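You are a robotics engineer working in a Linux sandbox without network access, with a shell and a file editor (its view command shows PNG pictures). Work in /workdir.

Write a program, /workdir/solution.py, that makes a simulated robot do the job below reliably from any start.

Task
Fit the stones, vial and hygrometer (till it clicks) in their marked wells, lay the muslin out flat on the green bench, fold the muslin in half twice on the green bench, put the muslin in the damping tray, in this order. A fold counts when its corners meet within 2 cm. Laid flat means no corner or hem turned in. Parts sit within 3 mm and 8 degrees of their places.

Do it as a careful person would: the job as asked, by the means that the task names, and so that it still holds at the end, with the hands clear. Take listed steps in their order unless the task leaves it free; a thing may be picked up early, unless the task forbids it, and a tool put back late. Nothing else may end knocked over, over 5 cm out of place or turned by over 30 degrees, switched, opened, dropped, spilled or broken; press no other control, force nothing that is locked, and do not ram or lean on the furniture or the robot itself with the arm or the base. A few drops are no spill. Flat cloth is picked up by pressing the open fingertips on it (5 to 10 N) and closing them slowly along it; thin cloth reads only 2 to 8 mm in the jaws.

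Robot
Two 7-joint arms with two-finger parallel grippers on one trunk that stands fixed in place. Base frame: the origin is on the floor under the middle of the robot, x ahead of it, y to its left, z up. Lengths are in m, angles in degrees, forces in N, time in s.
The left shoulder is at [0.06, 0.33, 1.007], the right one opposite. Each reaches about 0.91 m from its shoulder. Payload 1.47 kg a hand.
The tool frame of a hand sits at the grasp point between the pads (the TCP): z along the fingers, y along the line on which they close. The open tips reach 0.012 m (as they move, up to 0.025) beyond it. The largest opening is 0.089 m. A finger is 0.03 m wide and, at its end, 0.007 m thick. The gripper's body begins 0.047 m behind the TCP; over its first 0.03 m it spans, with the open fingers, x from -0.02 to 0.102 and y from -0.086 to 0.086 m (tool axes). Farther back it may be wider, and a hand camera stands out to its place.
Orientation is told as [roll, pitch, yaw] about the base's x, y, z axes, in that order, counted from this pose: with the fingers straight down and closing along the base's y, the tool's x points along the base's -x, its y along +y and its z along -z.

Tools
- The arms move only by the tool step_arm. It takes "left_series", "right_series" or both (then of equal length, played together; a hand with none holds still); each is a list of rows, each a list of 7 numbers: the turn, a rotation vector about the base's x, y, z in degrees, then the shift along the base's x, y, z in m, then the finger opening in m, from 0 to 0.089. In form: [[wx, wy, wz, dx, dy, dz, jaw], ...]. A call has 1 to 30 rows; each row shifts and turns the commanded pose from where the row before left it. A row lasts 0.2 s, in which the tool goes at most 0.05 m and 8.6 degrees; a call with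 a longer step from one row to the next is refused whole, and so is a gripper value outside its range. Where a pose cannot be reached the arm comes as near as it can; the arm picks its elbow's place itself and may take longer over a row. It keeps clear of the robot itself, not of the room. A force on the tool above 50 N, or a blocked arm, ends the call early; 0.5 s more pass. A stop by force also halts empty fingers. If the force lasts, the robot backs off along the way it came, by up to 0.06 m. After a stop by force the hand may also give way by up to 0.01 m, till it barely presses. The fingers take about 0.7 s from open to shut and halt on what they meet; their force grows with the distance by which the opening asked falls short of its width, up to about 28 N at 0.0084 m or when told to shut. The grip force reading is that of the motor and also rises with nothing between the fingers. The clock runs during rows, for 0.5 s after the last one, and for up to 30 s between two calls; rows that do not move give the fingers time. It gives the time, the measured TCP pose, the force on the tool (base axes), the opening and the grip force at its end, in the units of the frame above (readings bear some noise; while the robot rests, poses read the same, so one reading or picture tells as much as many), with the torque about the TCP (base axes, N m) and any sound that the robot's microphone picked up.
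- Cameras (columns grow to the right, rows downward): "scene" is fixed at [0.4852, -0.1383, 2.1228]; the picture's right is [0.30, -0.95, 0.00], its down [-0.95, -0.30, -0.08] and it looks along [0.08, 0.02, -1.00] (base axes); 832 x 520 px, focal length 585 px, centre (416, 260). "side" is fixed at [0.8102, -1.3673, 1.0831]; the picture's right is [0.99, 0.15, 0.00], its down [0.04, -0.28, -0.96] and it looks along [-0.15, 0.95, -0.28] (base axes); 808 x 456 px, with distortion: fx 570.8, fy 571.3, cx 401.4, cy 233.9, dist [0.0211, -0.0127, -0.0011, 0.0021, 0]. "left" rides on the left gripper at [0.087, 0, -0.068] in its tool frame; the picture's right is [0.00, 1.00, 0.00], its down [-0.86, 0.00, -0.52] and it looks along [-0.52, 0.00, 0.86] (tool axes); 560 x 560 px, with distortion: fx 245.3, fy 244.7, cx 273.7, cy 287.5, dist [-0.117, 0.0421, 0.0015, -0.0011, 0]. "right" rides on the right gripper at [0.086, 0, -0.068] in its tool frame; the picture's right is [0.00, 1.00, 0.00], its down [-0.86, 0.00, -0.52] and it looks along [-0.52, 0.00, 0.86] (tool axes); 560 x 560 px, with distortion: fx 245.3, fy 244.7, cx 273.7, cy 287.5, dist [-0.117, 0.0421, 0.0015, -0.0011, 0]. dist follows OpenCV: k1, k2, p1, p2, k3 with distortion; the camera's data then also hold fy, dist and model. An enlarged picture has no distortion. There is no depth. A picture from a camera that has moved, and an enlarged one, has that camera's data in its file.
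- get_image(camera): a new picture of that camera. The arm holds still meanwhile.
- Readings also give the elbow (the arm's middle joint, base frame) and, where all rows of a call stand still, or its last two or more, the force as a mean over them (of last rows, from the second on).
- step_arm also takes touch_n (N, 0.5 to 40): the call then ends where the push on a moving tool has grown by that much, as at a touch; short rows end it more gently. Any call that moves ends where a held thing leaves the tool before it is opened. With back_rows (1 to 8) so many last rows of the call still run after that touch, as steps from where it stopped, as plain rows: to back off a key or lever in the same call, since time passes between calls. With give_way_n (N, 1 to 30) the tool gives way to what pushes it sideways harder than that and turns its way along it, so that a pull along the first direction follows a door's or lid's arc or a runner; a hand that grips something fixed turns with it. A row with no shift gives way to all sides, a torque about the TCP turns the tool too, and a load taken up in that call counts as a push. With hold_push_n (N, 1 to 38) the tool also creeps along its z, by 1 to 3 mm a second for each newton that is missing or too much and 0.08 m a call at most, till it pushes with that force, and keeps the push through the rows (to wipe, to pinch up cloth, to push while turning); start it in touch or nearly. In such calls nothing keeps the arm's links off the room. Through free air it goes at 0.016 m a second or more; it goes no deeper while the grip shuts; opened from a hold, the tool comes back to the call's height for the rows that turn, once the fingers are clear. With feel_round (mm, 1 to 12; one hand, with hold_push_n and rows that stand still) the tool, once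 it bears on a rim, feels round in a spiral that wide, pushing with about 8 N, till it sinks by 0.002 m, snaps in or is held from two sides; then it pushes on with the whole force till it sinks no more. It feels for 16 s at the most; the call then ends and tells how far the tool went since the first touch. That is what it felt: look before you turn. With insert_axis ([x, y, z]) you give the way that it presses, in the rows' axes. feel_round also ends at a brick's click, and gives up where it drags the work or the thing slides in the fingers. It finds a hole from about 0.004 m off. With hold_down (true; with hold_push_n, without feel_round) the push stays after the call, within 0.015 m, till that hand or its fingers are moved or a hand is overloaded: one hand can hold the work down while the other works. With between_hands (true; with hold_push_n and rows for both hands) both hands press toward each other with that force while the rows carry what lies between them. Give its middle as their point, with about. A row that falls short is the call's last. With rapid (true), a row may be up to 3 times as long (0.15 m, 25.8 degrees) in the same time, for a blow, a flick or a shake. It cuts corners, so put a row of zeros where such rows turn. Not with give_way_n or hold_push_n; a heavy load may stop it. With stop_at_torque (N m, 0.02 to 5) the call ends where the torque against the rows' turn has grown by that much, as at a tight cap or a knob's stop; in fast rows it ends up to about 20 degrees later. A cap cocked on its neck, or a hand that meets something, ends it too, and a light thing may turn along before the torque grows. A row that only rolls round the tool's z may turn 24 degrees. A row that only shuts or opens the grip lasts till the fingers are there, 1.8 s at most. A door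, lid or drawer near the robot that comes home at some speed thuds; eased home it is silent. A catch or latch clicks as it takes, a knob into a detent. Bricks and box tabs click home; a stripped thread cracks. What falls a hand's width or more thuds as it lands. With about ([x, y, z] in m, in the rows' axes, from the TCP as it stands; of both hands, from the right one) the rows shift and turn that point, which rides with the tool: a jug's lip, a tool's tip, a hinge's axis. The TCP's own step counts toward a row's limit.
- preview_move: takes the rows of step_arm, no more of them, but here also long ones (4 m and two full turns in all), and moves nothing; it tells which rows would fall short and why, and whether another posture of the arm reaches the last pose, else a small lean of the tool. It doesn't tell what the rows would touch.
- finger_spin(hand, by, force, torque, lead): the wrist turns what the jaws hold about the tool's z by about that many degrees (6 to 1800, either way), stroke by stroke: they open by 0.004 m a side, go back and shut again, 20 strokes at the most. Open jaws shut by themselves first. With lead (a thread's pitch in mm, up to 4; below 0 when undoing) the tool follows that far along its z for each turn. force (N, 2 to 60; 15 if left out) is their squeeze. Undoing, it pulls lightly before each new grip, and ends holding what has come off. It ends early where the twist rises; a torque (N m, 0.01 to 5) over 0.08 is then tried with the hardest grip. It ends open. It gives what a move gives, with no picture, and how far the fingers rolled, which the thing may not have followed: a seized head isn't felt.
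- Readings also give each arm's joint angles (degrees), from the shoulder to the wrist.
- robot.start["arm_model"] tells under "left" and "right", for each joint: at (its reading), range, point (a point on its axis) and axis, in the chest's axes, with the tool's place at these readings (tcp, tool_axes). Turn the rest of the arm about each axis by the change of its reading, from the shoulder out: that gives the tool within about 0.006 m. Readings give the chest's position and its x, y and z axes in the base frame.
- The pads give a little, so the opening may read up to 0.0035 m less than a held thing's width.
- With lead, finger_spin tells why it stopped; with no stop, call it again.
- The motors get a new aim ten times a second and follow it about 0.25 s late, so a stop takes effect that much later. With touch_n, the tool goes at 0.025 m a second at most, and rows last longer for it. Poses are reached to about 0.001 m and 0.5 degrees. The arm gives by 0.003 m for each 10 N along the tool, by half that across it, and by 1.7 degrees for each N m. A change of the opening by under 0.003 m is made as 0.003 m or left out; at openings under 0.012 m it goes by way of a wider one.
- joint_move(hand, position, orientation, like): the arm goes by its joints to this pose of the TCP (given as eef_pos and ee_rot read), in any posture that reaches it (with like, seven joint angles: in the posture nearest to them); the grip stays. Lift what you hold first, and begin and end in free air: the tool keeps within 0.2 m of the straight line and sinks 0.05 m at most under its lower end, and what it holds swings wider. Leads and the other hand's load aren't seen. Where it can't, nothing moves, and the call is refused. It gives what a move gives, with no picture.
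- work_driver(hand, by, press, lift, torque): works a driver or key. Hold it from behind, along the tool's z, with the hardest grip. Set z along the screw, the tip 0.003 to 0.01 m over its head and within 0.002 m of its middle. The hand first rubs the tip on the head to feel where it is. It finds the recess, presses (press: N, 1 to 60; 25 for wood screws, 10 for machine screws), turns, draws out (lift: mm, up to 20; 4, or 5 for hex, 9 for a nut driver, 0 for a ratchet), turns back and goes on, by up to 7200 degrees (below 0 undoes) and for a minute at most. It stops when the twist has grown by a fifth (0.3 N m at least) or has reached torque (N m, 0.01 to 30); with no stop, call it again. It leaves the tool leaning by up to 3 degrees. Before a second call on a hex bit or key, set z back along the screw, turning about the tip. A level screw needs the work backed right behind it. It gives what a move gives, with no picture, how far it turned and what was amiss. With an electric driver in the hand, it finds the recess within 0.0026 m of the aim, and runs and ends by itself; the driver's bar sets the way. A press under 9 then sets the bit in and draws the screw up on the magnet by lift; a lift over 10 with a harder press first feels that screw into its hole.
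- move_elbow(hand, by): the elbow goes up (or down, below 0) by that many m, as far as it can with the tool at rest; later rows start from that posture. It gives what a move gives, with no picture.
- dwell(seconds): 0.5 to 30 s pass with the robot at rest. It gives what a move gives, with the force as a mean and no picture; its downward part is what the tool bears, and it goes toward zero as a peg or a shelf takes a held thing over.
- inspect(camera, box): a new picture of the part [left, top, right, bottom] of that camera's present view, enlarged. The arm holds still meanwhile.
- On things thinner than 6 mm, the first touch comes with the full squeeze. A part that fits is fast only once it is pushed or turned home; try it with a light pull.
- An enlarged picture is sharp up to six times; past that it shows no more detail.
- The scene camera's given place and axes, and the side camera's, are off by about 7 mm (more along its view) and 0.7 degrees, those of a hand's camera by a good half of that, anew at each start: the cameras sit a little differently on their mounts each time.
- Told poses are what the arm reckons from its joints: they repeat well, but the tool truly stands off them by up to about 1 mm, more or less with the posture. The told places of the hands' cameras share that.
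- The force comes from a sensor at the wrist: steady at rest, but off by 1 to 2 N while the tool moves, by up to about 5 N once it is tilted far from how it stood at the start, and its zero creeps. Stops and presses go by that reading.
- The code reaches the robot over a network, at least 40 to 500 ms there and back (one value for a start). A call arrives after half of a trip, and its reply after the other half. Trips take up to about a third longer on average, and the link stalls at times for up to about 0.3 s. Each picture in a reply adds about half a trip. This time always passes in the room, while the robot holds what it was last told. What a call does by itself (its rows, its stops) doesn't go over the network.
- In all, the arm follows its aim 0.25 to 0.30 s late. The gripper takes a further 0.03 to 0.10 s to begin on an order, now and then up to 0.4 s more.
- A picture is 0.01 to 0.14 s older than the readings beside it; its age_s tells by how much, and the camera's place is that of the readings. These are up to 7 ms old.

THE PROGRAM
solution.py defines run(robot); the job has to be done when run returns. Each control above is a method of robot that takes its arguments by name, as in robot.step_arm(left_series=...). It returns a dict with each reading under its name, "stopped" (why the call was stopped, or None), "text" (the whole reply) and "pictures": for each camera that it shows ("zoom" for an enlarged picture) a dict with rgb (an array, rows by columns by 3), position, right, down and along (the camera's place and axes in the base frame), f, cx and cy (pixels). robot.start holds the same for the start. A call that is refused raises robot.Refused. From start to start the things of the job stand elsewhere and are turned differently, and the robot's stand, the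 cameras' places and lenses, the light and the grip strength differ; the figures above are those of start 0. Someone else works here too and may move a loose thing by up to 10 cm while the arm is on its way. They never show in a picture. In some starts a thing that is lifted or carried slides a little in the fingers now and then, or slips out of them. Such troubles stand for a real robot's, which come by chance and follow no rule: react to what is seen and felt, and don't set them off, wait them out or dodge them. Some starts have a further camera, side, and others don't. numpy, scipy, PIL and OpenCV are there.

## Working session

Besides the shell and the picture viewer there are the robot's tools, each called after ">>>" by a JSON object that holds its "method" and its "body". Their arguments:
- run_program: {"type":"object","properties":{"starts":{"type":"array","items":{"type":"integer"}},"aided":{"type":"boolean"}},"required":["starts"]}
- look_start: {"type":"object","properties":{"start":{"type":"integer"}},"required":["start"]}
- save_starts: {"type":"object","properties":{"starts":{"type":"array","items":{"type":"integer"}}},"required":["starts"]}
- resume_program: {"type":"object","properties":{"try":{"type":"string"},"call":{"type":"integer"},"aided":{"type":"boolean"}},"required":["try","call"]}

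Start 0 reads:
time: 0.0
left_eef_pos: [0.3893, 0.0367, 1.0751]
left_ee_rot: [-0.1, 0.0, 0.0]
left_wrist_force: [0.0, 0.0, 0.0]
left_moment: [0.0, 0.0, 0.0]
left_width: 0.0888
left_grasp_force: 0.1
left_joint angles: [34.7, -7.5, 6.5, 107.4, 1.0, 80.1, -139.1]
left_elbow: [0.0681, 0.318, 1.3042]
right_eef_pos: [0.2722, -0.6697, 1.0248]
right_ee_rot: [0.0, 0.0, 0.0]
right_wrist_force: [0.0, 0.0, 0.0]
right_moment: [0.0, 0.0, 0.0]
right_width: 0.0888
right_grasp_force: 0.0
right_joint angles: [-73.3, -15.5, 13.6, 123.0, 3.8, 72.1, 118.7]
right_elbow: [0.063, -0.2989, 1.3028]
chest position: [-0.0001, 0.0001, 1.007]
chest axes: [[1.0, -0.0002, 0.0], [0.0002, 1.0, 0.0], [0.0, 0.0, 1.0]]
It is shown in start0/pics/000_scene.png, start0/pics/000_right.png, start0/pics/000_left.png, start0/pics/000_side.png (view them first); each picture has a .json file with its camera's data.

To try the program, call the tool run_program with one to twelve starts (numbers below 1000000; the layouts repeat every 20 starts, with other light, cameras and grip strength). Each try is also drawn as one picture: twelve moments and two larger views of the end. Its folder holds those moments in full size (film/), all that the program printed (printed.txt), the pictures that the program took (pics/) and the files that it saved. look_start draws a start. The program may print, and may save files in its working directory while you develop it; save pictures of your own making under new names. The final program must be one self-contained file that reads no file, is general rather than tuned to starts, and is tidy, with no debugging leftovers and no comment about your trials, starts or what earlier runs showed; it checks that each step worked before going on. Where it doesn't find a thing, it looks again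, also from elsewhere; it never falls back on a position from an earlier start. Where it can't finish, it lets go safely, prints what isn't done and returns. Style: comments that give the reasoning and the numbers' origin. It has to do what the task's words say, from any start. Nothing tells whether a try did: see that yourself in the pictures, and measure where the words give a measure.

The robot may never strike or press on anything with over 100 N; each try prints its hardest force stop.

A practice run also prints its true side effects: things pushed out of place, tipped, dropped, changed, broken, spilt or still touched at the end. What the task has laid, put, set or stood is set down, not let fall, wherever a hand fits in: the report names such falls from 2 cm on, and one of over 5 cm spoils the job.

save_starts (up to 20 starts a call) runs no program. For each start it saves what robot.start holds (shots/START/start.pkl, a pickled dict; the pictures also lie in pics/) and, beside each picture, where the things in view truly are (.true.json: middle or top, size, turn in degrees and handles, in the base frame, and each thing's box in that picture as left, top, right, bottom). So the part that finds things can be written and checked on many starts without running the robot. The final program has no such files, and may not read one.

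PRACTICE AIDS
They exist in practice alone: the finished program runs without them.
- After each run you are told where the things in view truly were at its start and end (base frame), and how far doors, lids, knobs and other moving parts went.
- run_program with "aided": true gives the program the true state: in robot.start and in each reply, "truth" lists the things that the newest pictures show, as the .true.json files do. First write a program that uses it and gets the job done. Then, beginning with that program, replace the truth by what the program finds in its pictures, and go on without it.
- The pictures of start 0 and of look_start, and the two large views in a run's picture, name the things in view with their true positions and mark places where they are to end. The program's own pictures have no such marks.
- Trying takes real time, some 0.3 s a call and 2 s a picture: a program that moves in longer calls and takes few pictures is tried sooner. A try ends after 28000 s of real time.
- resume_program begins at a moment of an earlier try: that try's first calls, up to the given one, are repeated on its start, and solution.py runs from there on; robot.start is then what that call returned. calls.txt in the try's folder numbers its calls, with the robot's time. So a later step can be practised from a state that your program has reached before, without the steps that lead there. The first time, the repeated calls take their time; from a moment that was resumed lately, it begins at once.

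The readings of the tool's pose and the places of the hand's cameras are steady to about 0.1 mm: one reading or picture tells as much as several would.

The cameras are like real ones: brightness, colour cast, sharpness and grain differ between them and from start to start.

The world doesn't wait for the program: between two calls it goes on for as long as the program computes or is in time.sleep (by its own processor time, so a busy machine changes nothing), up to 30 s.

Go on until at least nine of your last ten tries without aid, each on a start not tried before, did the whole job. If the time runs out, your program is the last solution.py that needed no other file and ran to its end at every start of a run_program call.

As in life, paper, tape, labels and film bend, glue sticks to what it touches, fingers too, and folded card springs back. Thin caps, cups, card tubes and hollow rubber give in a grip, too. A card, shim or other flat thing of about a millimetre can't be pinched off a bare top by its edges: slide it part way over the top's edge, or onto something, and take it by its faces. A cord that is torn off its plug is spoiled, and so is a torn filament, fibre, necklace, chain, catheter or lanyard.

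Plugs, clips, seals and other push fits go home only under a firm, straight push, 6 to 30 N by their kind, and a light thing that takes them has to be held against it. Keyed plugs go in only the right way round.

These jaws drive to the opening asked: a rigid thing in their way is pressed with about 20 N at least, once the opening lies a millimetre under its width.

```bash
cd /workdir; ls -laR . | head -50; nproc; free -g; python3 -c "import cv2, scipy, numpy; print(cv2.__version__, scipy.__version__, numpy.__version__)"; python3 --version
```

```text
.:
total 16
drwxr-xr-x  4 agent agent 4096 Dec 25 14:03 .
drwxr-xr-x 22 root  root  4096 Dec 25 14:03 ..
drwxr-xr-x  2 agent agent 4096 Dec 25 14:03 pics
drwxr-xr-x  3 agent agent 4096 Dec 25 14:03 start0

./pics:
total 8
drwxr-xr-x 2 agent agent 4096 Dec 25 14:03 .
drwxr-xr-x 4 agent agent 4096 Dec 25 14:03 ..

./start0:
total 12
drwxr-xr-x 3 agent agent 4096 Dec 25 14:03 .
drwxr-xr-x 4 agent agent 4096 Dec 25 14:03 ..
drwxr-xr-x 2 agent agent 4096 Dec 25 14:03 pics

./start0/pics:
total 2028
drwxr-xr-x 2 agent agent   4096 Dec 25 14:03 .
drwxr-xr-x 3 agent agent   4096 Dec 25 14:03 ..
-rw-r--r-- 1 agent agent    275 Jan  1  1970 000_left.json
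-rw-r--r-- 1 agent agent 462808 Jan  1  1970 000_left.png
-rw-r--r-- 1 agent agent    273 Jan  1  1970 000_right.json
-rw-r--r-- 1 agent agent 410651 Jan  1  1970 000_right.png
-rw-r--r-- 1 agent agent    199 Jan  1  1970 000_scene.json
-rw-r--r-- 1 agent agent 616439 Jan  1  1970 000_scene.png
-rw-r--r-- 1 agent agent    275 Jan  1  1970 000_side.json
-rw-r--r-- 1 agent agent 553368 Jan  1  1970 000_side.png
2
               total        used        free      shared  buff/cache   available
Mem:               3           0           3           0           0           3
Swap:              0           0           0
4.12.0 1.16.1 2.3.5
Python 3.13.15
```

View /workdir/start0/pics/000_scene.png

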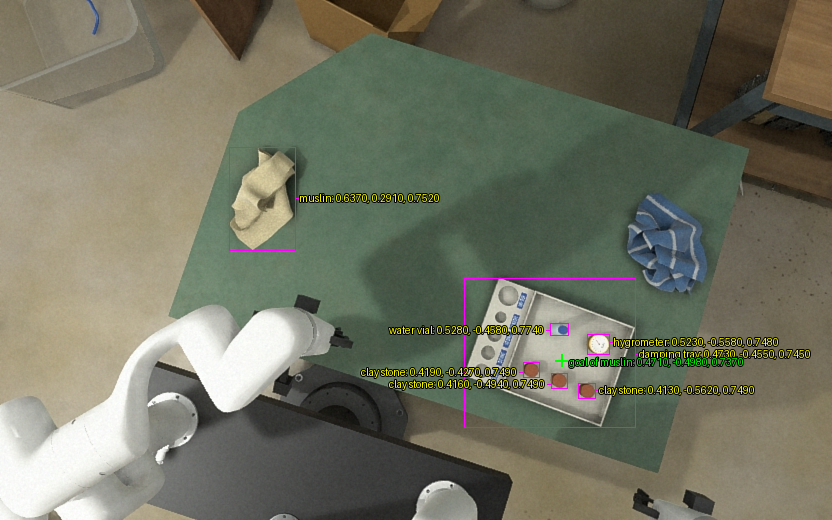

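View /workdir/start0/pics/000_side.png

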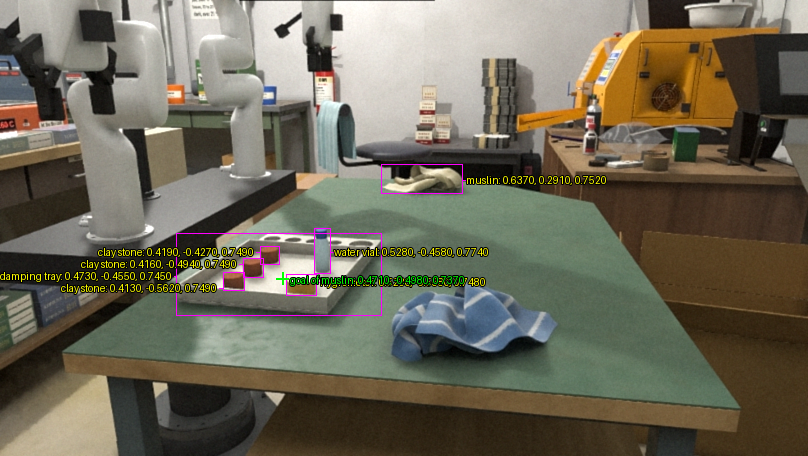

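View /workdir/start0/pics/000_left.png

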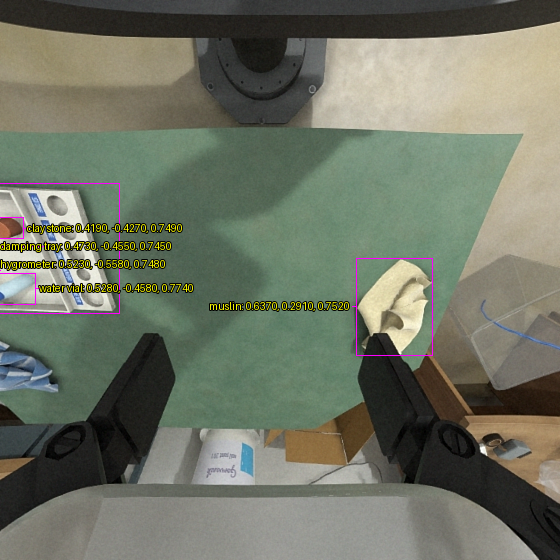

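View /workdir/start0/pics/000_right.png

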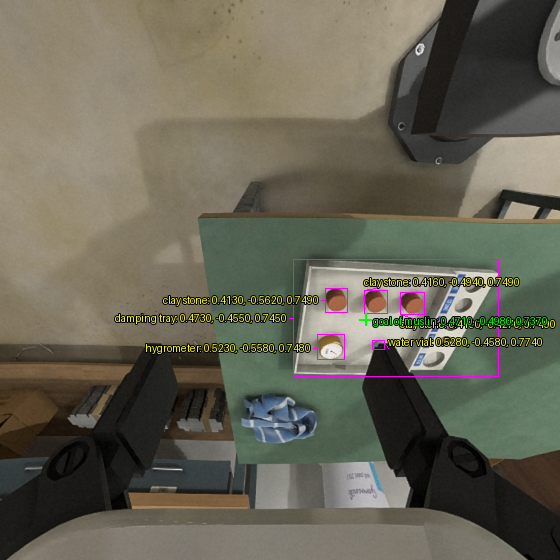

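>>> {"method": "save_starts", "body": {"starts": [0,1,2,3,4,5,6,7,8,9,10,11,12,13,14,15,16,17,18,19]}}

```text
shots/0: start.pkl, pics/000_scene.true.json, pics/000_right.true.json, pics/000_left.true.json, pics/000_side.true.json
shots/1: start.pkl, pics/000_scene.true.json, pics/000_right.true.json, pics/000_left.true.json, pics/000_side.true.json
shots/2: start.pkl, pics/000_scene.true.json, pics/000_right.true.json, pics/000_left.true.json, pics/000_side.true.json
shots/3: start.pkl, pics/000_scene.true.json, pics/000_right.true.json, pics/000_left.true.json, pics/000_side.true.json
shots/4: start.pkl, pics/000_scene.true.json, pics/000_right.true.json, pics/000_left.true.json, pics/000_side.true.json
shots/5: start.pkl, pics/000_scene.true.json, pics/000_right.true.json, pics/000_left.true.json, pics/000_side.true.json
shots/6: start.pkl, pics/000_scene.true.json, pics/000_right.true.json, pics/000_left.true.json, pics/000_side.true.json
shots/7: start.pkl, pics/000_scene.true.json, pics/000_right.true.json, pics/000_left.true.json, pics/000_side.true.json
shots/8: start.pkl, pics/000_scene.true.json, pics/000_right.true.json, pics/000_left.true.json, pics/000_side.true.json
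shots/9: start.pkl, pics/000_scene.true.json, pics/000_right.true.json, pics/000_left.true.json, pics/000_side.true.json
shots/10: start.pkl, pics/000_scene.true.json, pics/000_right.true.json, pics/000_left.true.json, pics/000_side.true.json
shots/11: start.pkl, pics/000_scene.true.json, pics/000_right.true.json, pics/000_left.true.json, pics/000_side.true.json
shots/12: start.pkl, pics/000_scene.true.json, pics/000_right.true.json, pics/000_left.true.json, pics/000_side.true.json
shots/13: start.pkl, pics/000_scene.true.json, pics/000_right.true.json, pics/000_left.true.json, pics/000_side.true.json
shots/14: start.pkl, pics/000_scene.true.json, pics/000_right.true.json, pics/000_left.true.json, pics/000_side.true.json
shots/15: start.pkl, pics/000_scene.true.json, pics/000_right.true.json, pics/000_left.true.json, pics/000_side.true.json
shots/16: start.pkl, pics/000_scene.true.json, pics/000_right.true.json, pics/000_left.true.json, pics/000_side.true.json
shots/17: start.pkl, pics/000_scene.true.json, pics/000_right.true.json, pics/000_left.true.json, pics/000_side.true.json
shots/18: start.pkl, pics/000_scene.true.json, pics/000_right.true.json, pics/000_left.true.json, pics/000_side.true.json
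shots/19: start.pkl, pics/000_scene.true.json, pics/000_right.true.json, pics/000_left.true.json, pics/000_side.true.json
```

```bash
cd /workdir; cat start0/pics/*.json; ls -R shots | head -60
```

```text
{"position": [0.3025, 0.0379, 1.1429], "right": [-0.0002, 1.0, -0.0009], "down": [0.8562, 0.0007, 0.5166], "along": [0.5166, -0.0007, -0.8562], "f": 245.3, "cx": 273.7, "cy": 287.5, "fy": 244.7, "dist": [-0.117, 0.0421, 0.0015, -0.0011, 0], "model": "radial", "age_s": 0.015}{"position": [0.1848, -0.6699, 1.092], "right": [0.0001, 1.0, 0.0005], "down": [0.8558, -0.0003, 0.5173], "along": [0.5173, 0.0003, -0.8558], "f": 245.3, "cx": 273.7, "cy": 287.5, "fy": 244.7, "dist": [-0.117, 0.0421, 0.0015, -0.0011, 0], "model": "radial", "age_s": 0.031}{"position": [0.4852, -0.1383, 2.1228], "right": [0.3024, -0.9532, 0.0], "down": [-0.9499, -0.3014, -0.0823], "along": [0.0785, 0.0249, -0.9966], "f": 584.8, "cx": 416.0, "cy": 260.0, "age_s": 0.054}{"position": [0.8102, -1.3673, 1.0831], "right": [0.9883, 0.1522, 0.0], "down": [0.0426, -0.2768, -0.96], "along": [-0.1461, 0.9488, -0.2801], "f": 570.8, "cx": 401.4, "cy": 233.9, "fy": 571.3, "dist": [0.0211, -0.0127, -0.0011, 0.0021, 0], "model": "radial", "age_s": 0.089}shots:
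0
1
10
11
12
13
14
15
16
17
18
19
2
3
4
5
6
7
8
9

shots/0:
pics
start.pkl

shots/0/pics:
000_left.json
000_left.png
000_left.true.json
000_right.json
000_right.png
000_right.true.json
000_scene.json
000_scene.png
000_scene.true.json
000_side.json
000_side.png
000_side.true.json

shots/1:
pics
start.pkl

shots/1/pics:
000_left.json
000_left.png
000_left.true.json
000_right.json
000_right.png
000_right.true.json
000_scene.json
000_scene.png
000_scene.true.json
000_side.json
000_side.png
000_side.true.json

shots/10:
pics
```

```bash
cd /workdir; cat shots/0/pics/000_scene.true.json; echo; python3 -c "
import pickle
d=pickle.load(open('shots/0/start.pkl','rb'))
for k,v in d.items():
    if k=='pictures':
        for c,p in v.items(): print(c,{a:(b if a!='rgb' else b.shape) for a,b in p.items()})
    else: print(k,':',v)
"
```

```text
{"time_s": 0.0, "things": [{"name": "damping tray", "centre": [0.473, -0.455, 0.745], "size": [0.24, 0.33, 0.03], "yaw": -3.0, "tilt": 0, "foot_top_z": [0.73, 0.76], "box": [464, 278, 635, 427]}, {"name": "clay stone", "centre": [0.413, -0.562, 0.749], "size": [0.032, 0.032, 0.024], "yaw": 177.0, "tilt": 0, "foot_top_z": [0.737, 0.761], "box": [578, 383, 595, 398]}, {"name": "clay stone", "centre": [0.416, -0.494, 0.749], "size": [0.032, 0.032, 0.024], "yaw": 177.0, "tilt": 0, "foot_top_z": [0.737, 0.761], "box": [551, 373, 567, 388]}, {"name": "clay stone", "centre": [0.419, -0.427, 0.749], "size": [0.032, 0.032, 0.024], "yaw": 177.0, "tilt": 0, "foot_top_z": [0.737, 0.761], "box": [523, 362, 539, 377]}, {"name": "water vial", "centre": [0.528, -0.458, 0.774], "size": [0.026, 0.026, 0.074], "yaw": 177.0, "tilt": 0, "foot_top_z": [0.737, 0.811], "box": [550, 323, 568, 335]}, {"name": "hygrometer", "centre": [0.523, -0.558, 0.748], "size": [0.046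, 0.046, 0.022], "yaw": -3.0, "tilt": 0, "foot_top_z": [0.737, 0.759], "box": [587, 334, 609, 354]}, {"name": "muslin", "centre": [0.637, 0.291, 0.752], "corners": [[0.712, 0.244, 0.75], [0.727, 0.339, 0.746], [0.526, 0.346, 0.735], [0.489, 0.279, 0.734]], "top_z": 0.802, "own_corners": [[0.654, 0.315, 0.734], [0.727, 0.339, 0.746], [0.583, 0.263, 0.768], [0.489, 0.279, 0.734]], "lies_open": 0.21, "box": [229, 147, 295, 250]}, {"name": "green bench", "top": [0.68, -0.18, 0.73], "size": [1.18, 0.78], "yaw": -90.0}, {"name": "damper", "top": [0.471, -0.498, 0.737], "size": [0.228, 0.232], "yaw": -3.0}]}
stopped : None
text : time: 0.0
left_eef_pos: [0.3893, 0.0367, 1.0751]
left_ee_rot: [-0.1, 0.0, 0.0]
left_wrist_force: [0.0, 0.0, 0.0]
left_moment: [0.0, 0.0, 0.0]
left_width: 0.0888
left_grasp_force: 0.1
left_joint angles: [34.7, -7.5, 6.5, 107.4, 1.0, 80.1, -139.1]
left_elbow: [0.0681, 0.318, 1.3042]
right_eef_pos: [0.2722, -0.6697, 1.0248]
right_ee_rot: [0.0, 0.0, 0.0]
right_wrist_force: [0.0, 0.0, 0.0]
right_moment: [0.0, 0.0, 0.0]
right_width: 0.0888
right_grasp_force: 0.0
right_joint angles: [-73.3, -15.5, 13.6, 123.0, 3.8, 72.1, 118.7]
right_elbow: [0.063, -0.2989, 1.3028]
chest position: [-0.0001, 0.0001, 1.007]
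chest axes: [[1.0, -0.0002, 0.0], [0.0002, 1.0, 0.0], [0.0, 0.0, 1.0]]
time : 0.0
left_eef_pos : [0.3893, 0.0367, 1.0751]
left_ee_rot : [-0.1, 0.0, 0.0]
left_wrist_force : [0.0, 0.0, 0.0]
left_moment : [0.0, 0.0, 0.0]
left_width : 0.0888
left_grasp_force : 0.1
left_joint angles : [34.7, -7.5, 6.5, 107.4, 1.0, 80.1, -139.1]
left_elbow : [0.0681, 0.318, 1.3042]
right_eef_pos : [0.2722, -0.6697, 1.0248]
right_ee_rot : [0.0, 0.0, 0.0]
right_wrist_force : [0.0, 0.0, 0.0]
right_moment : [0.0, 0.0, 0.0]
right_width : 0.0888
right_grasp_force : 0.0
right_joint angles : [-73.3, -15.5, 13.6, 123.0, 3.8, 72.1, 118.7]
right_elbow : [0.063, -0.2989, 1.3028]
chest position : [-0.0001, 0.0001, 1.007]
chest axes : [[1.0, -0.0002, 0.0], [0.0002, 1.0, 0.0], [0.0, 0.0, 1.0]]
scene {'position': array([ 0.4852, -0.1383,  2.1228]), 'right': array([ 0.3024, -0.9532,  0.    ]), 'down': array([-0.9499, -0.3014, -0.0823]), 'along': array([ 0.0785,  0.0249, -0.9966]), 'f': 584.8, 'cx': 416.0, 'cy': 260.0, 'age_s': 0.054, 'rgb': (520, 832, 3)}
right {'position': array([ 0.1848, -0.6699,  1.092 ]), 'right': array([1.e-04, 1.e+00, 5.e-04]), 'down': array([ 8.558e-01, -3.000e-04,  5.173e-01]), 'along': array([ 5.173e-01,  3.000e-04, -8.558e-01]), 'f': 245.3, 'cx': 273.7, 'cy': 287.5, 'fy': 244.7, 'dist': array([-0.117 ,  0.0421,  0.0015, -0.0011,  0.    ]), 'model': 'radial', 'age_s': 0.031, 'rgb': (560, 560, 3)}
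left {'position': array([0.3025, 0.0379, 1.1429]), 'right': array([-2.e-04,  1.e+00, -9.e-04]), 'down': array([8.562e-01, 7.000e-04, 5.166e-01]), 'along': array([ 5.166e-01, -7.000e-04, -8.562e-01]), 'f': 245.3, 'cx': 273.7, 'cy': 287.5, 'fy': 244.7, 'dist': array([-0.117 ,  0.0421,  0.0015, -0.0011,  0.    ]), 'model': 'radial', 'age_s': 0.015, 'rgb': (560, 560, 3)}
side {'position': array([ 0.8102, -1.3673,  1.0831]), 'right': array([0.9883, 0.1522, 0.    ]), 'down': array([ 0.0426, -0.2768, -0.96  ]), 'along': array([-0.1461,  0.9488, -0.2801]), 'f': 570.8, 'cx': 401.4, 'cy': 233.9, 'fy': 571.3, 'dist': array([ 0.0211, -0.0127, -0.0011,  0.0021,  0.    ]), 'model': 'radial', 'age_s': 0.089, 'rgb': (456, 808, 3)}
arm_model : {'left': {'at': [34.66, -7.53, 6.47, 107.37, 0.96, 80.05, -139.09], 'range': [[-175.0, 175.0], [-116.0, 118.0], [-175.0, 175.0], [-3.0, 181.0], [-175.0, 175.0], [-95.0, 178.0], [-175.0, 175.0]], 'point': [[0.06, 0.33, 0.0], [0.06, 0.33, 0.0], [0.0284, 0.3518, 0.2905], [0.0676, 0.3176, 0.2973], [0.3318, 0.0869, 0.3148], [0.3318, 0.0869, 0.3148], [0.3892, 0.037, 0.2179]], 'axis': [[0.0, 0.0, -1.0], [0.5687, 0.8226, 0.0], [0.1078, -0.0745, -0.9914], [0.657, 0.7538, 0.0148], [-0.7443, 0.6454, 0.1717], [0.6549, 0.7558, -0.0017], [0.0003, 0.002, 1.0]], 'slides': [False, False, False, False, False, False, False], 'tcp': [0.3892, 0.0367, 0.0681], 'tool_axes': [[-1.0, 0.0, 0.0003], [0.0, 1.0, -0.002], [-0.0003, -0.002, -1.0]]}, 'right': {'at': [-73.25, -15.48, 13.58, 122.98, 3.78, 72.1, 118.69], 'range': [[-175.0, 175.0], [-116.0, 118.0], [-175.0, 175.0], [-3.0, 181.0], [-175.0, 175.0], [-95.0, 178.0], [-175.0, 175.0]], 'point': [[0.06, -0.33, 0.0], [0.06, -0.33, 0.0], [0.0375, -0.2551, 0.2824], [0.0634, -0.2986, 0.296], [0.2358, -0.6029, 0.2645], [0.2358,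 -0.6029, 0.2645], [0.2723, -0.6696, 0.1675]], 'axis': [[0.0, 0.0, 1.0], [0.9576, 0.2882, 0.0], [-0.0769, 0.2556, 0.9637], [0.8656, 0.4969, -0.0627], [0.457, -0.8348, -0.307], [0.8772, 0.4801, 0.0001], [0.0003, -0.0003, -1.0]], 'slides': [False, False, False, False, False, False, False], 'tcp': [0.2724, -0.6697, 0.0177], 'tool_axes': [[-1.0, 0.0, -0.0003], [0.0, 1.0, -0.0003], [0.0003, -0.0003, -1.0]]}}
```

```bash
cd /workdir; mkdir -p v; python3 -c "
import cv2, numpy as np
for g in range(0,20,4):
    ims=[cv2.imread(f'shots/{i}/pics/000_scene.png') for i in range(g,g+4)]
    print([im.shape for im in ims])
    ims=[cv2.resize(im,(832,520)) for im in ims]
    for i,im in enumerate(ims): cv2.putText(im,str(g+i),(10,30),0,1,(0,0,255),2)
    cv2.imwrite(f'v/sc{g}.png',np.vstack([np.hstack(ims[:2]),np.hstack(ims[2:])]))
"
```

```text
[(520, 832, 3), (520, 832, 3), (520, 832, 3), (520, 832, 3)]
[(520, 832, 3), (520, 832, 3), (520, 832, 3), (520, 832, 3)]
[(520, 832, 3), (520, 832, 3), (520, 832, 3), (520, 832, 3)]
[(520, 832, 3), (520, 832, 3), (520, 832, 3), (520, 832, 3)]
[(520, 832, 3), (520, 832, 3), (520, 832, 3), (520, 832, 3)]
```

View /workdir/v/sc0.png

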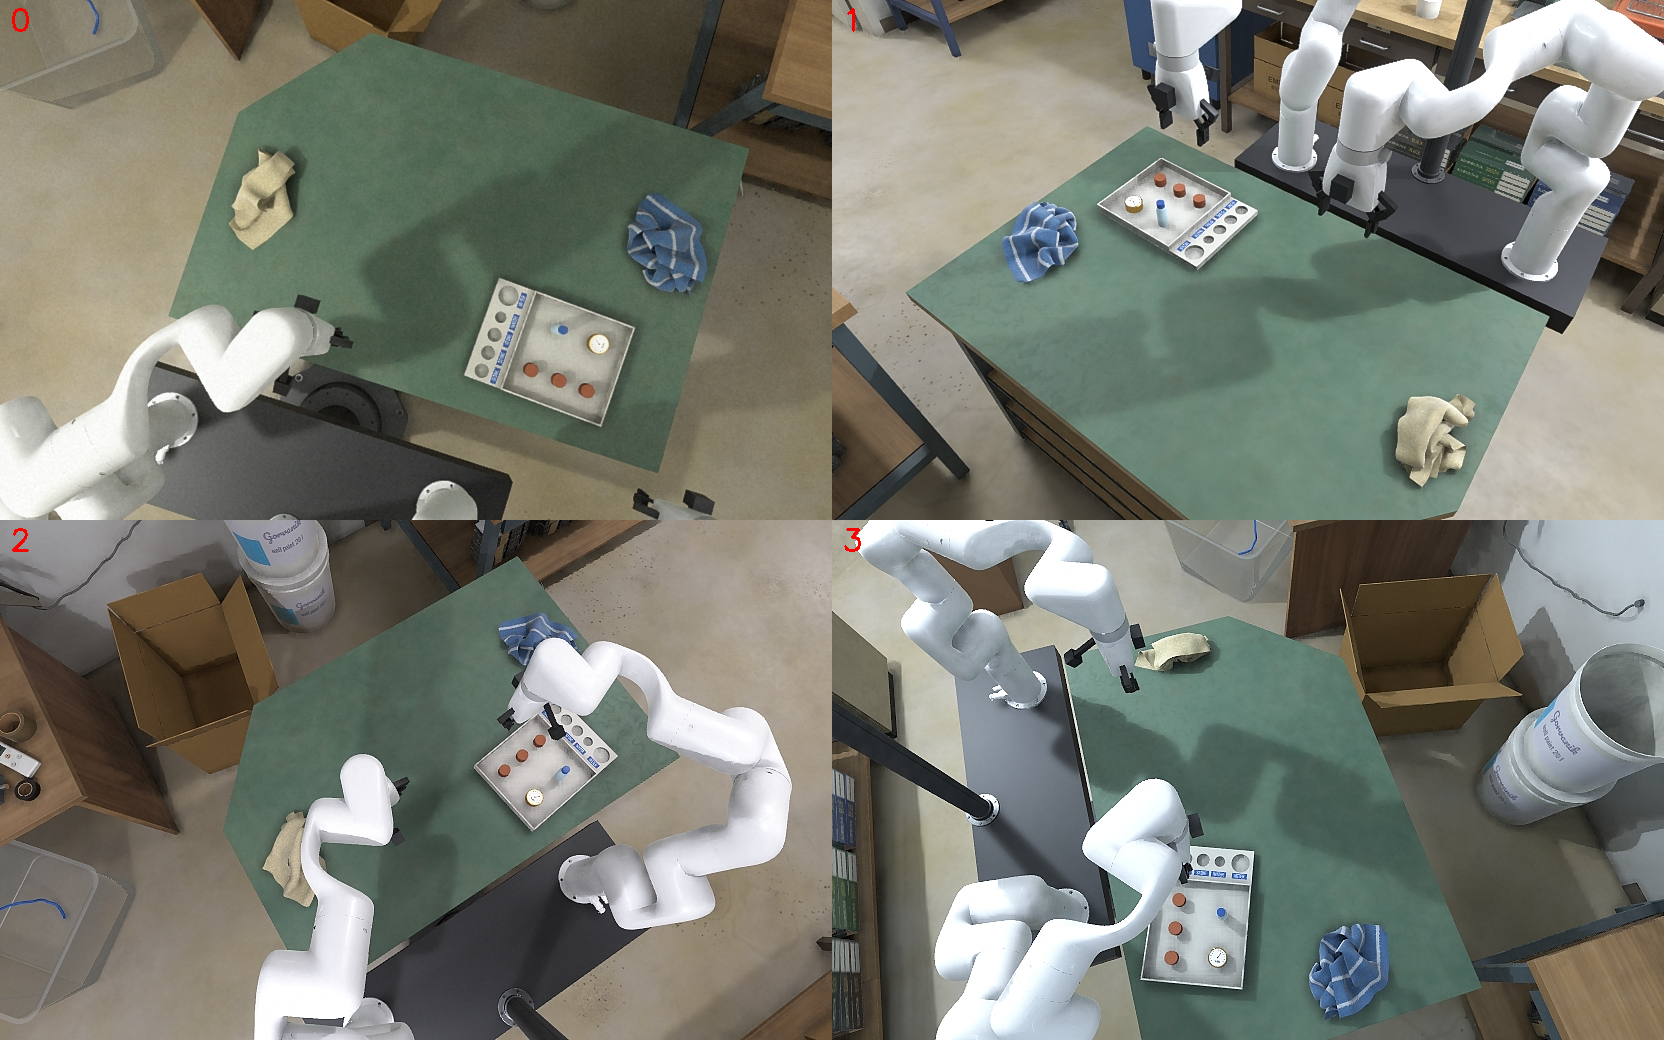

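View /workdir/v/sc4.png

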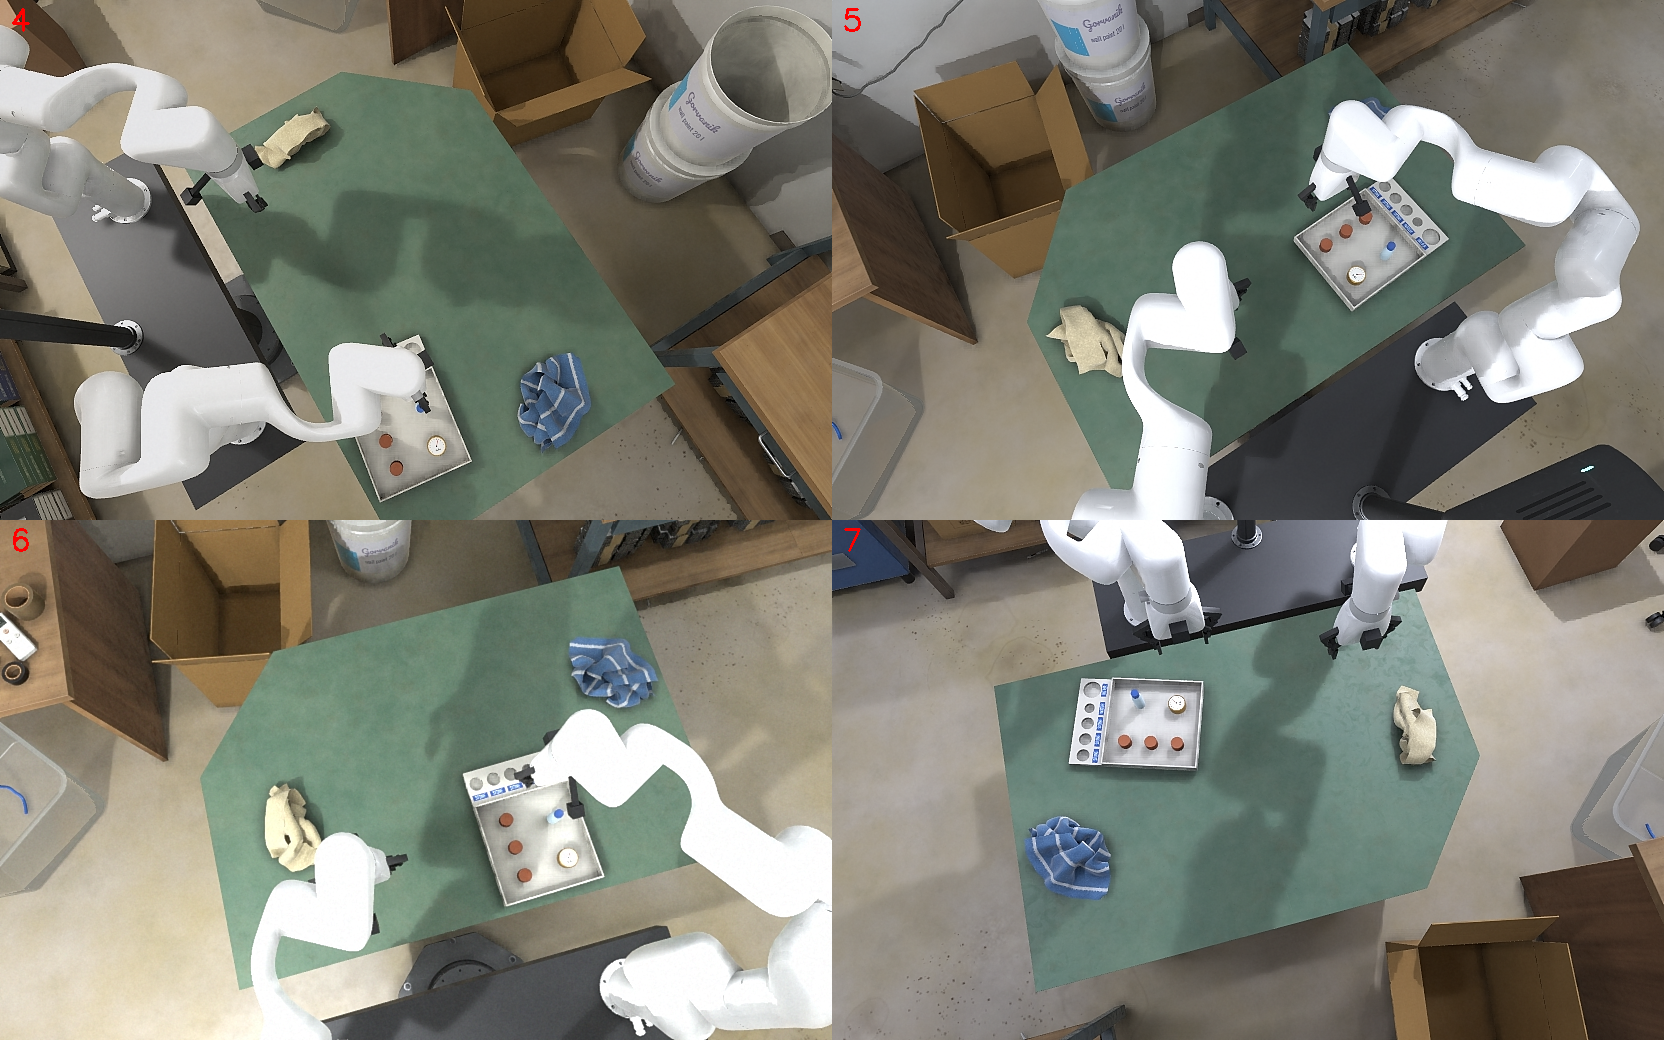

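```bash
cd /workdir; python3 -c "
import json,pickle,numpy as np
for i in range(20):
    d=pickle.load(open(f'shots/{i}/start.pkl','rb'))
    T={}
    allt=json.load(open(f'shots/{i}/pics/000_scene.true.json'))['things']
    print('==',i,list(d['pictures']),'chest',d['chest position'],'L',d['left_eef_pos'],'R',d['right_eef_pos'],'cam',d['pictures']['scene']['position'],d['pictures']['scene']['f'])
    s=''
    for t in allt:
        n=t['name']
        if n in('green bench','damper'): s+=f\" {n} {t['top']} {t['size']} {t['yaw']};\"
        elif n=='muslin': s+=f\" muslin {t['centre']} open {t['lies_open']} top {t['top_z']};\"
        elif n=='damping tray': s+=f\" tray {t['centre']} {t['size']} {t['yaw']};\"
        else: s+=f\" {n[:5]} {t['size'][0]},{t['size'][2]};\"
    print(s)
"
```

```text
== 0 ['scene', 'right', 'left', 'side'] chest [-0.0001, 0.0001, 1.007] L [0.3893, 0.0367, 1.0751] R [0.2722, -0.6697, 1.0248] cam [ 0.4852 -0.1383  2.1228] 584.8
 tray [0.473, -0.455, 0.745] [0.24, 0.33, 0.03] -3.0; clay  0.032,0.024; clay  0.032,0.024; clay  0.032,0.024; water 0.026,0.074; hygro 0.046,0.022; muslin [0.637, 0.291, 0.752] open 0.21 top 0.802; green bench [0.68, -0.18, 0.73] [1.18, 0.78] -90.0; damper [0.471, -0.498, 0.737] [0.228, 0.232] -3.0;
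== 1 ['scene', 'right', 'left', 'side'] chest [0.0001, 0.0002, 1.0071] L [0.4625, 0.0245, 1.0229] R [0.4735, -0.3511, 1.0641] cam [1.1972 0.3282 1.7702] 582.3
 tray [0.417, -0.452, 0.745] [0.24, 0.33, 0.03] -1.0; clay  0.032,0.024; clay  0.032,0.024; clay  0.032,0.024; water 0.026,0.074; hygro 0.046,0.022; muslin [0.603, 0.324, 0.752] open 0.16 top 0.807; green bench [0.58, -0.18, 0.73] [1.18, 0.78] -90.0; damper [0.417, -0.495, 0.737] [0.228, 0.232] -1.0;
== 2 ['scene', 'right', 'left', 'side'] chest [0.0001, -0.0, 1.007] L [0.461, 0.0383, 1.0098] R [0.4687, -0.3718, 0.9957] cam [0.2223 0.0678 2.0709] 490.3Traceback (most recent call last):
  File "<string>", line 14, in <module>
    else: s+=f" {n[:5]} {t['size'][0]},{t['size'][2]};"
                         ~^^^^^^^^
KeyError: 'size'
```

```bash
cd /workdir; python3 -c "
import json,pickle,numpy as np,glob
for i in range(20):
    d=pickle.load(open(f'shots/{i}/start.pkl','rb'))
    T={}
    for f in glob.glob(f'shots/{i}/pics/*.true.json'):
        for t in json.load(open(f))['things']:
            T.setdefault(t['name'],t)
    b=T['green bench'];m=T.get('muslin',{});tr=T['damping tray']
    print(i,'side' in d['pictures'],'cam',d['pictures']['scene']['position'].round(2),int(d['pictures']['scene']['f']),'bench',b['top'],b['size'],b['yaw'],'tray',tr['centre'][:2],tr['yaw'],'mus',m.get('centre'),m.get('lies_open'),[ (k,T[k].get('centre')) for k in T if k not in('green bench','muslin','damping tray','damper','clay stone','water vial','hygrometer')], {tuple(T[k]['size']) for k in ('damping tray','clay stone','water vial','hygrometer') if k in T}=={(0.24,0.33,0.03),(0.032,0.032,0.024),(0.026,0.026,0.074),(0.046,0.046,0.022)})
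"
```

```text
0 True cam [ 0.49 -0.14  2.12] 584 bench [0.68, -0.18, 0.73] [1.18, 0.78] -90.0 tray [0.473, -0.455] -3.0 mus [0.637, 0.291, 0.752] 0.21 [] True
1 True cam [1.2  0.33 1.77] 582 bench [0.58, -0.18, 0.73] [1.18, 0.78] -90.0 tray [0.417, -0.452] -1.0 mus [0.603, 0.324, 0.752] 0.16 [] True
2 True cam [0.22 0.07 2.07] 490 bench [0.58, -0.18, 0.73] [1.18, 0.78] -90.0 tray [0.374, -0.443] -172.0 mus [0.534, 0.27, 0.747] 0.23 [('filter flannel', [0.675, -0.653, 0.75])] True
3 True cam [ 0.46 -0.59  2.06] 520 bench [0.58, -0.18, 0.73] [1.18, 0.78] -90.0 tray [0.383, -0.423] -22.0 mus [0.52, 0.327, 0.753] 0.15 [] True
4 True cam [ 0.5  -0.46  2.11] 529 bench [0.63, -0.23, 0.73] [1.18, 0.78] -90.0 tray [0.398, -0.531] -9.0 mus [0.543, 0.252, 0.755] 0.15 [('filter flannel', [0.725, -0.703, 0.75])] True
5 True cam [0.13 0.18 2.02] 533 bench [0.58, -0.13, 0.73] [1.18, 0.78] -90.0 tray [0.411, -0.387] -176.0 mus [0.573, 0.356, 0.751] 0.19 [] True
6 True cam [0.35 0.08 2.07] 560 bench [0.68, -0.08, 0.73] [1.18, 0.78] -90.0 tray [0.469, -0.233] -89.0 mus [0.619, 0.326, 0.752] 0.18 [] True
7 True cam [ 0.96 -0.25  2.03] 526 bench [0.58, -0.18, 0.73] [1.18, 0.78] -90.0 tray [0.39, -0.42] 163.0 mus [0.6, 0.27, 0.755] 0.16 [] True
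8 True cam [ 0.57 -0.09  2.13] 620 bench [0.58, -0.18, 0.73] [1.18, 0.78] -90.0 tray [0.374, -0.465] 19.0 mus [0.589, 0.273, 0.752] 0.18 [] True
9 True cam [ 0.9  -0.29  2.06] 385 bench [0.63, -0.13, 0.73] [1.18, 0.78] -90.0 tray [0.467, -0.307] 57.0 mus [0.578, 0.359, 0.75] 0.2 [] True
10 True cam [0.85 0.07 2.05] 612 bench [0.58, -0.23, 0.73] [1.18, 0.78] -90.0 tray [0.421, -0.522] 7.0 mus [0.532, 0.191, 0.753] 0.17 [] True
11 True cam [ 0.98 -0.11  2.03] 610 bench [0.58, -0.23, 0.73] [1.18, 0.78] -90.0 tray [0.342, -0.477] -172.0 mus [0.562, 0.201, 0.75] 0.22 [] True
12 True cam [ 1.45 -0.48  2.12] 640 bench [0.58, -0.18, 0.73] [1.18, 0.78] -90.0 tray [0.431, -0.475] -1.0 mus [0.507, 0.242, 0.751] 0.18 [('filter flannel', [0.675, -0.653, 0.75])] True
13 True cam [0.36 0.19 2.05] 480 bench [0.63, -0.13, 0.73] [1.18, 0.78] -90.0 tray [0.435, -0.273] -164.0 mus [0.633, 0.373, 0.752] 0.16 [] True
14 True cam [0.54 0.03 2.1 ] 532 bench [0.58, -0.23, 0.73] [1.18, 0.78] -90.0 tray [0.369, -0.479] -168.0 mus [0.623, 0.28, 0.749] 0.2 [] True
15 True cam [0.97 0.09 2.02] 620 bench [0.63, -0.13, 0.73] [1.18, 0.78] -90.0 tray [0.499, -0.283] 99.0 mus [0.613, 0.293, 0.752] 0.18 [] True
16 True cam [ 0.61 -0.05  2.11] 579 bench [0.58, -0.18, 0.73] [1.18, 0.78] -90.0 tray [0.413, -0.336] 161.0 mus [0.638, 0.257, 0.752] 0.18 [] True
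17 True cam [ 1.02 -0.03  2.03] 605 bench [0.68, -0.23, 0.73] [1.18, 0.78] -90.0 tray [0.5, -0.389] -82.0 mus [0.63, 0.257, 0.749] 0.2 [] True
18 True cam [0.52 0.01 2.1 ] 523 bench [0.58, -0.23, 0.73] [1.18, 0.78] -90.0 tray [0.449, -0.397] 159.0 mus [0.539, 0.19, 0.753] 0.17 [] True
19 True cam [ 0.79 -0.1   2.09] 661 bench [0.63, -0.13, 0.73] [1.18, 0.78] -90.0 tray [0.474, -0.303] -84.0 mus [0.538, 0.326, 0.75] 0.16 [] True
```

```bash
cd /workdir; python3 -c "
import cv2, numpy as np
ims=[cv2.resize(cv2.imread(f'shots/{i}/pics/000_scene.png'),(555,347),interpolation=cv2.INTER_AREA) for i in range(8,20)]
for i,im in enumerate(ims): cv2.putText(im,str(8+i),(10,30),0,1,(0,0,255),2)
cv2.imwrite('v/a.png',np.vstack([np.hstack(ims[k:k+3]) for k in range(0,12,3)]))
"
```

```text
(no output)
```

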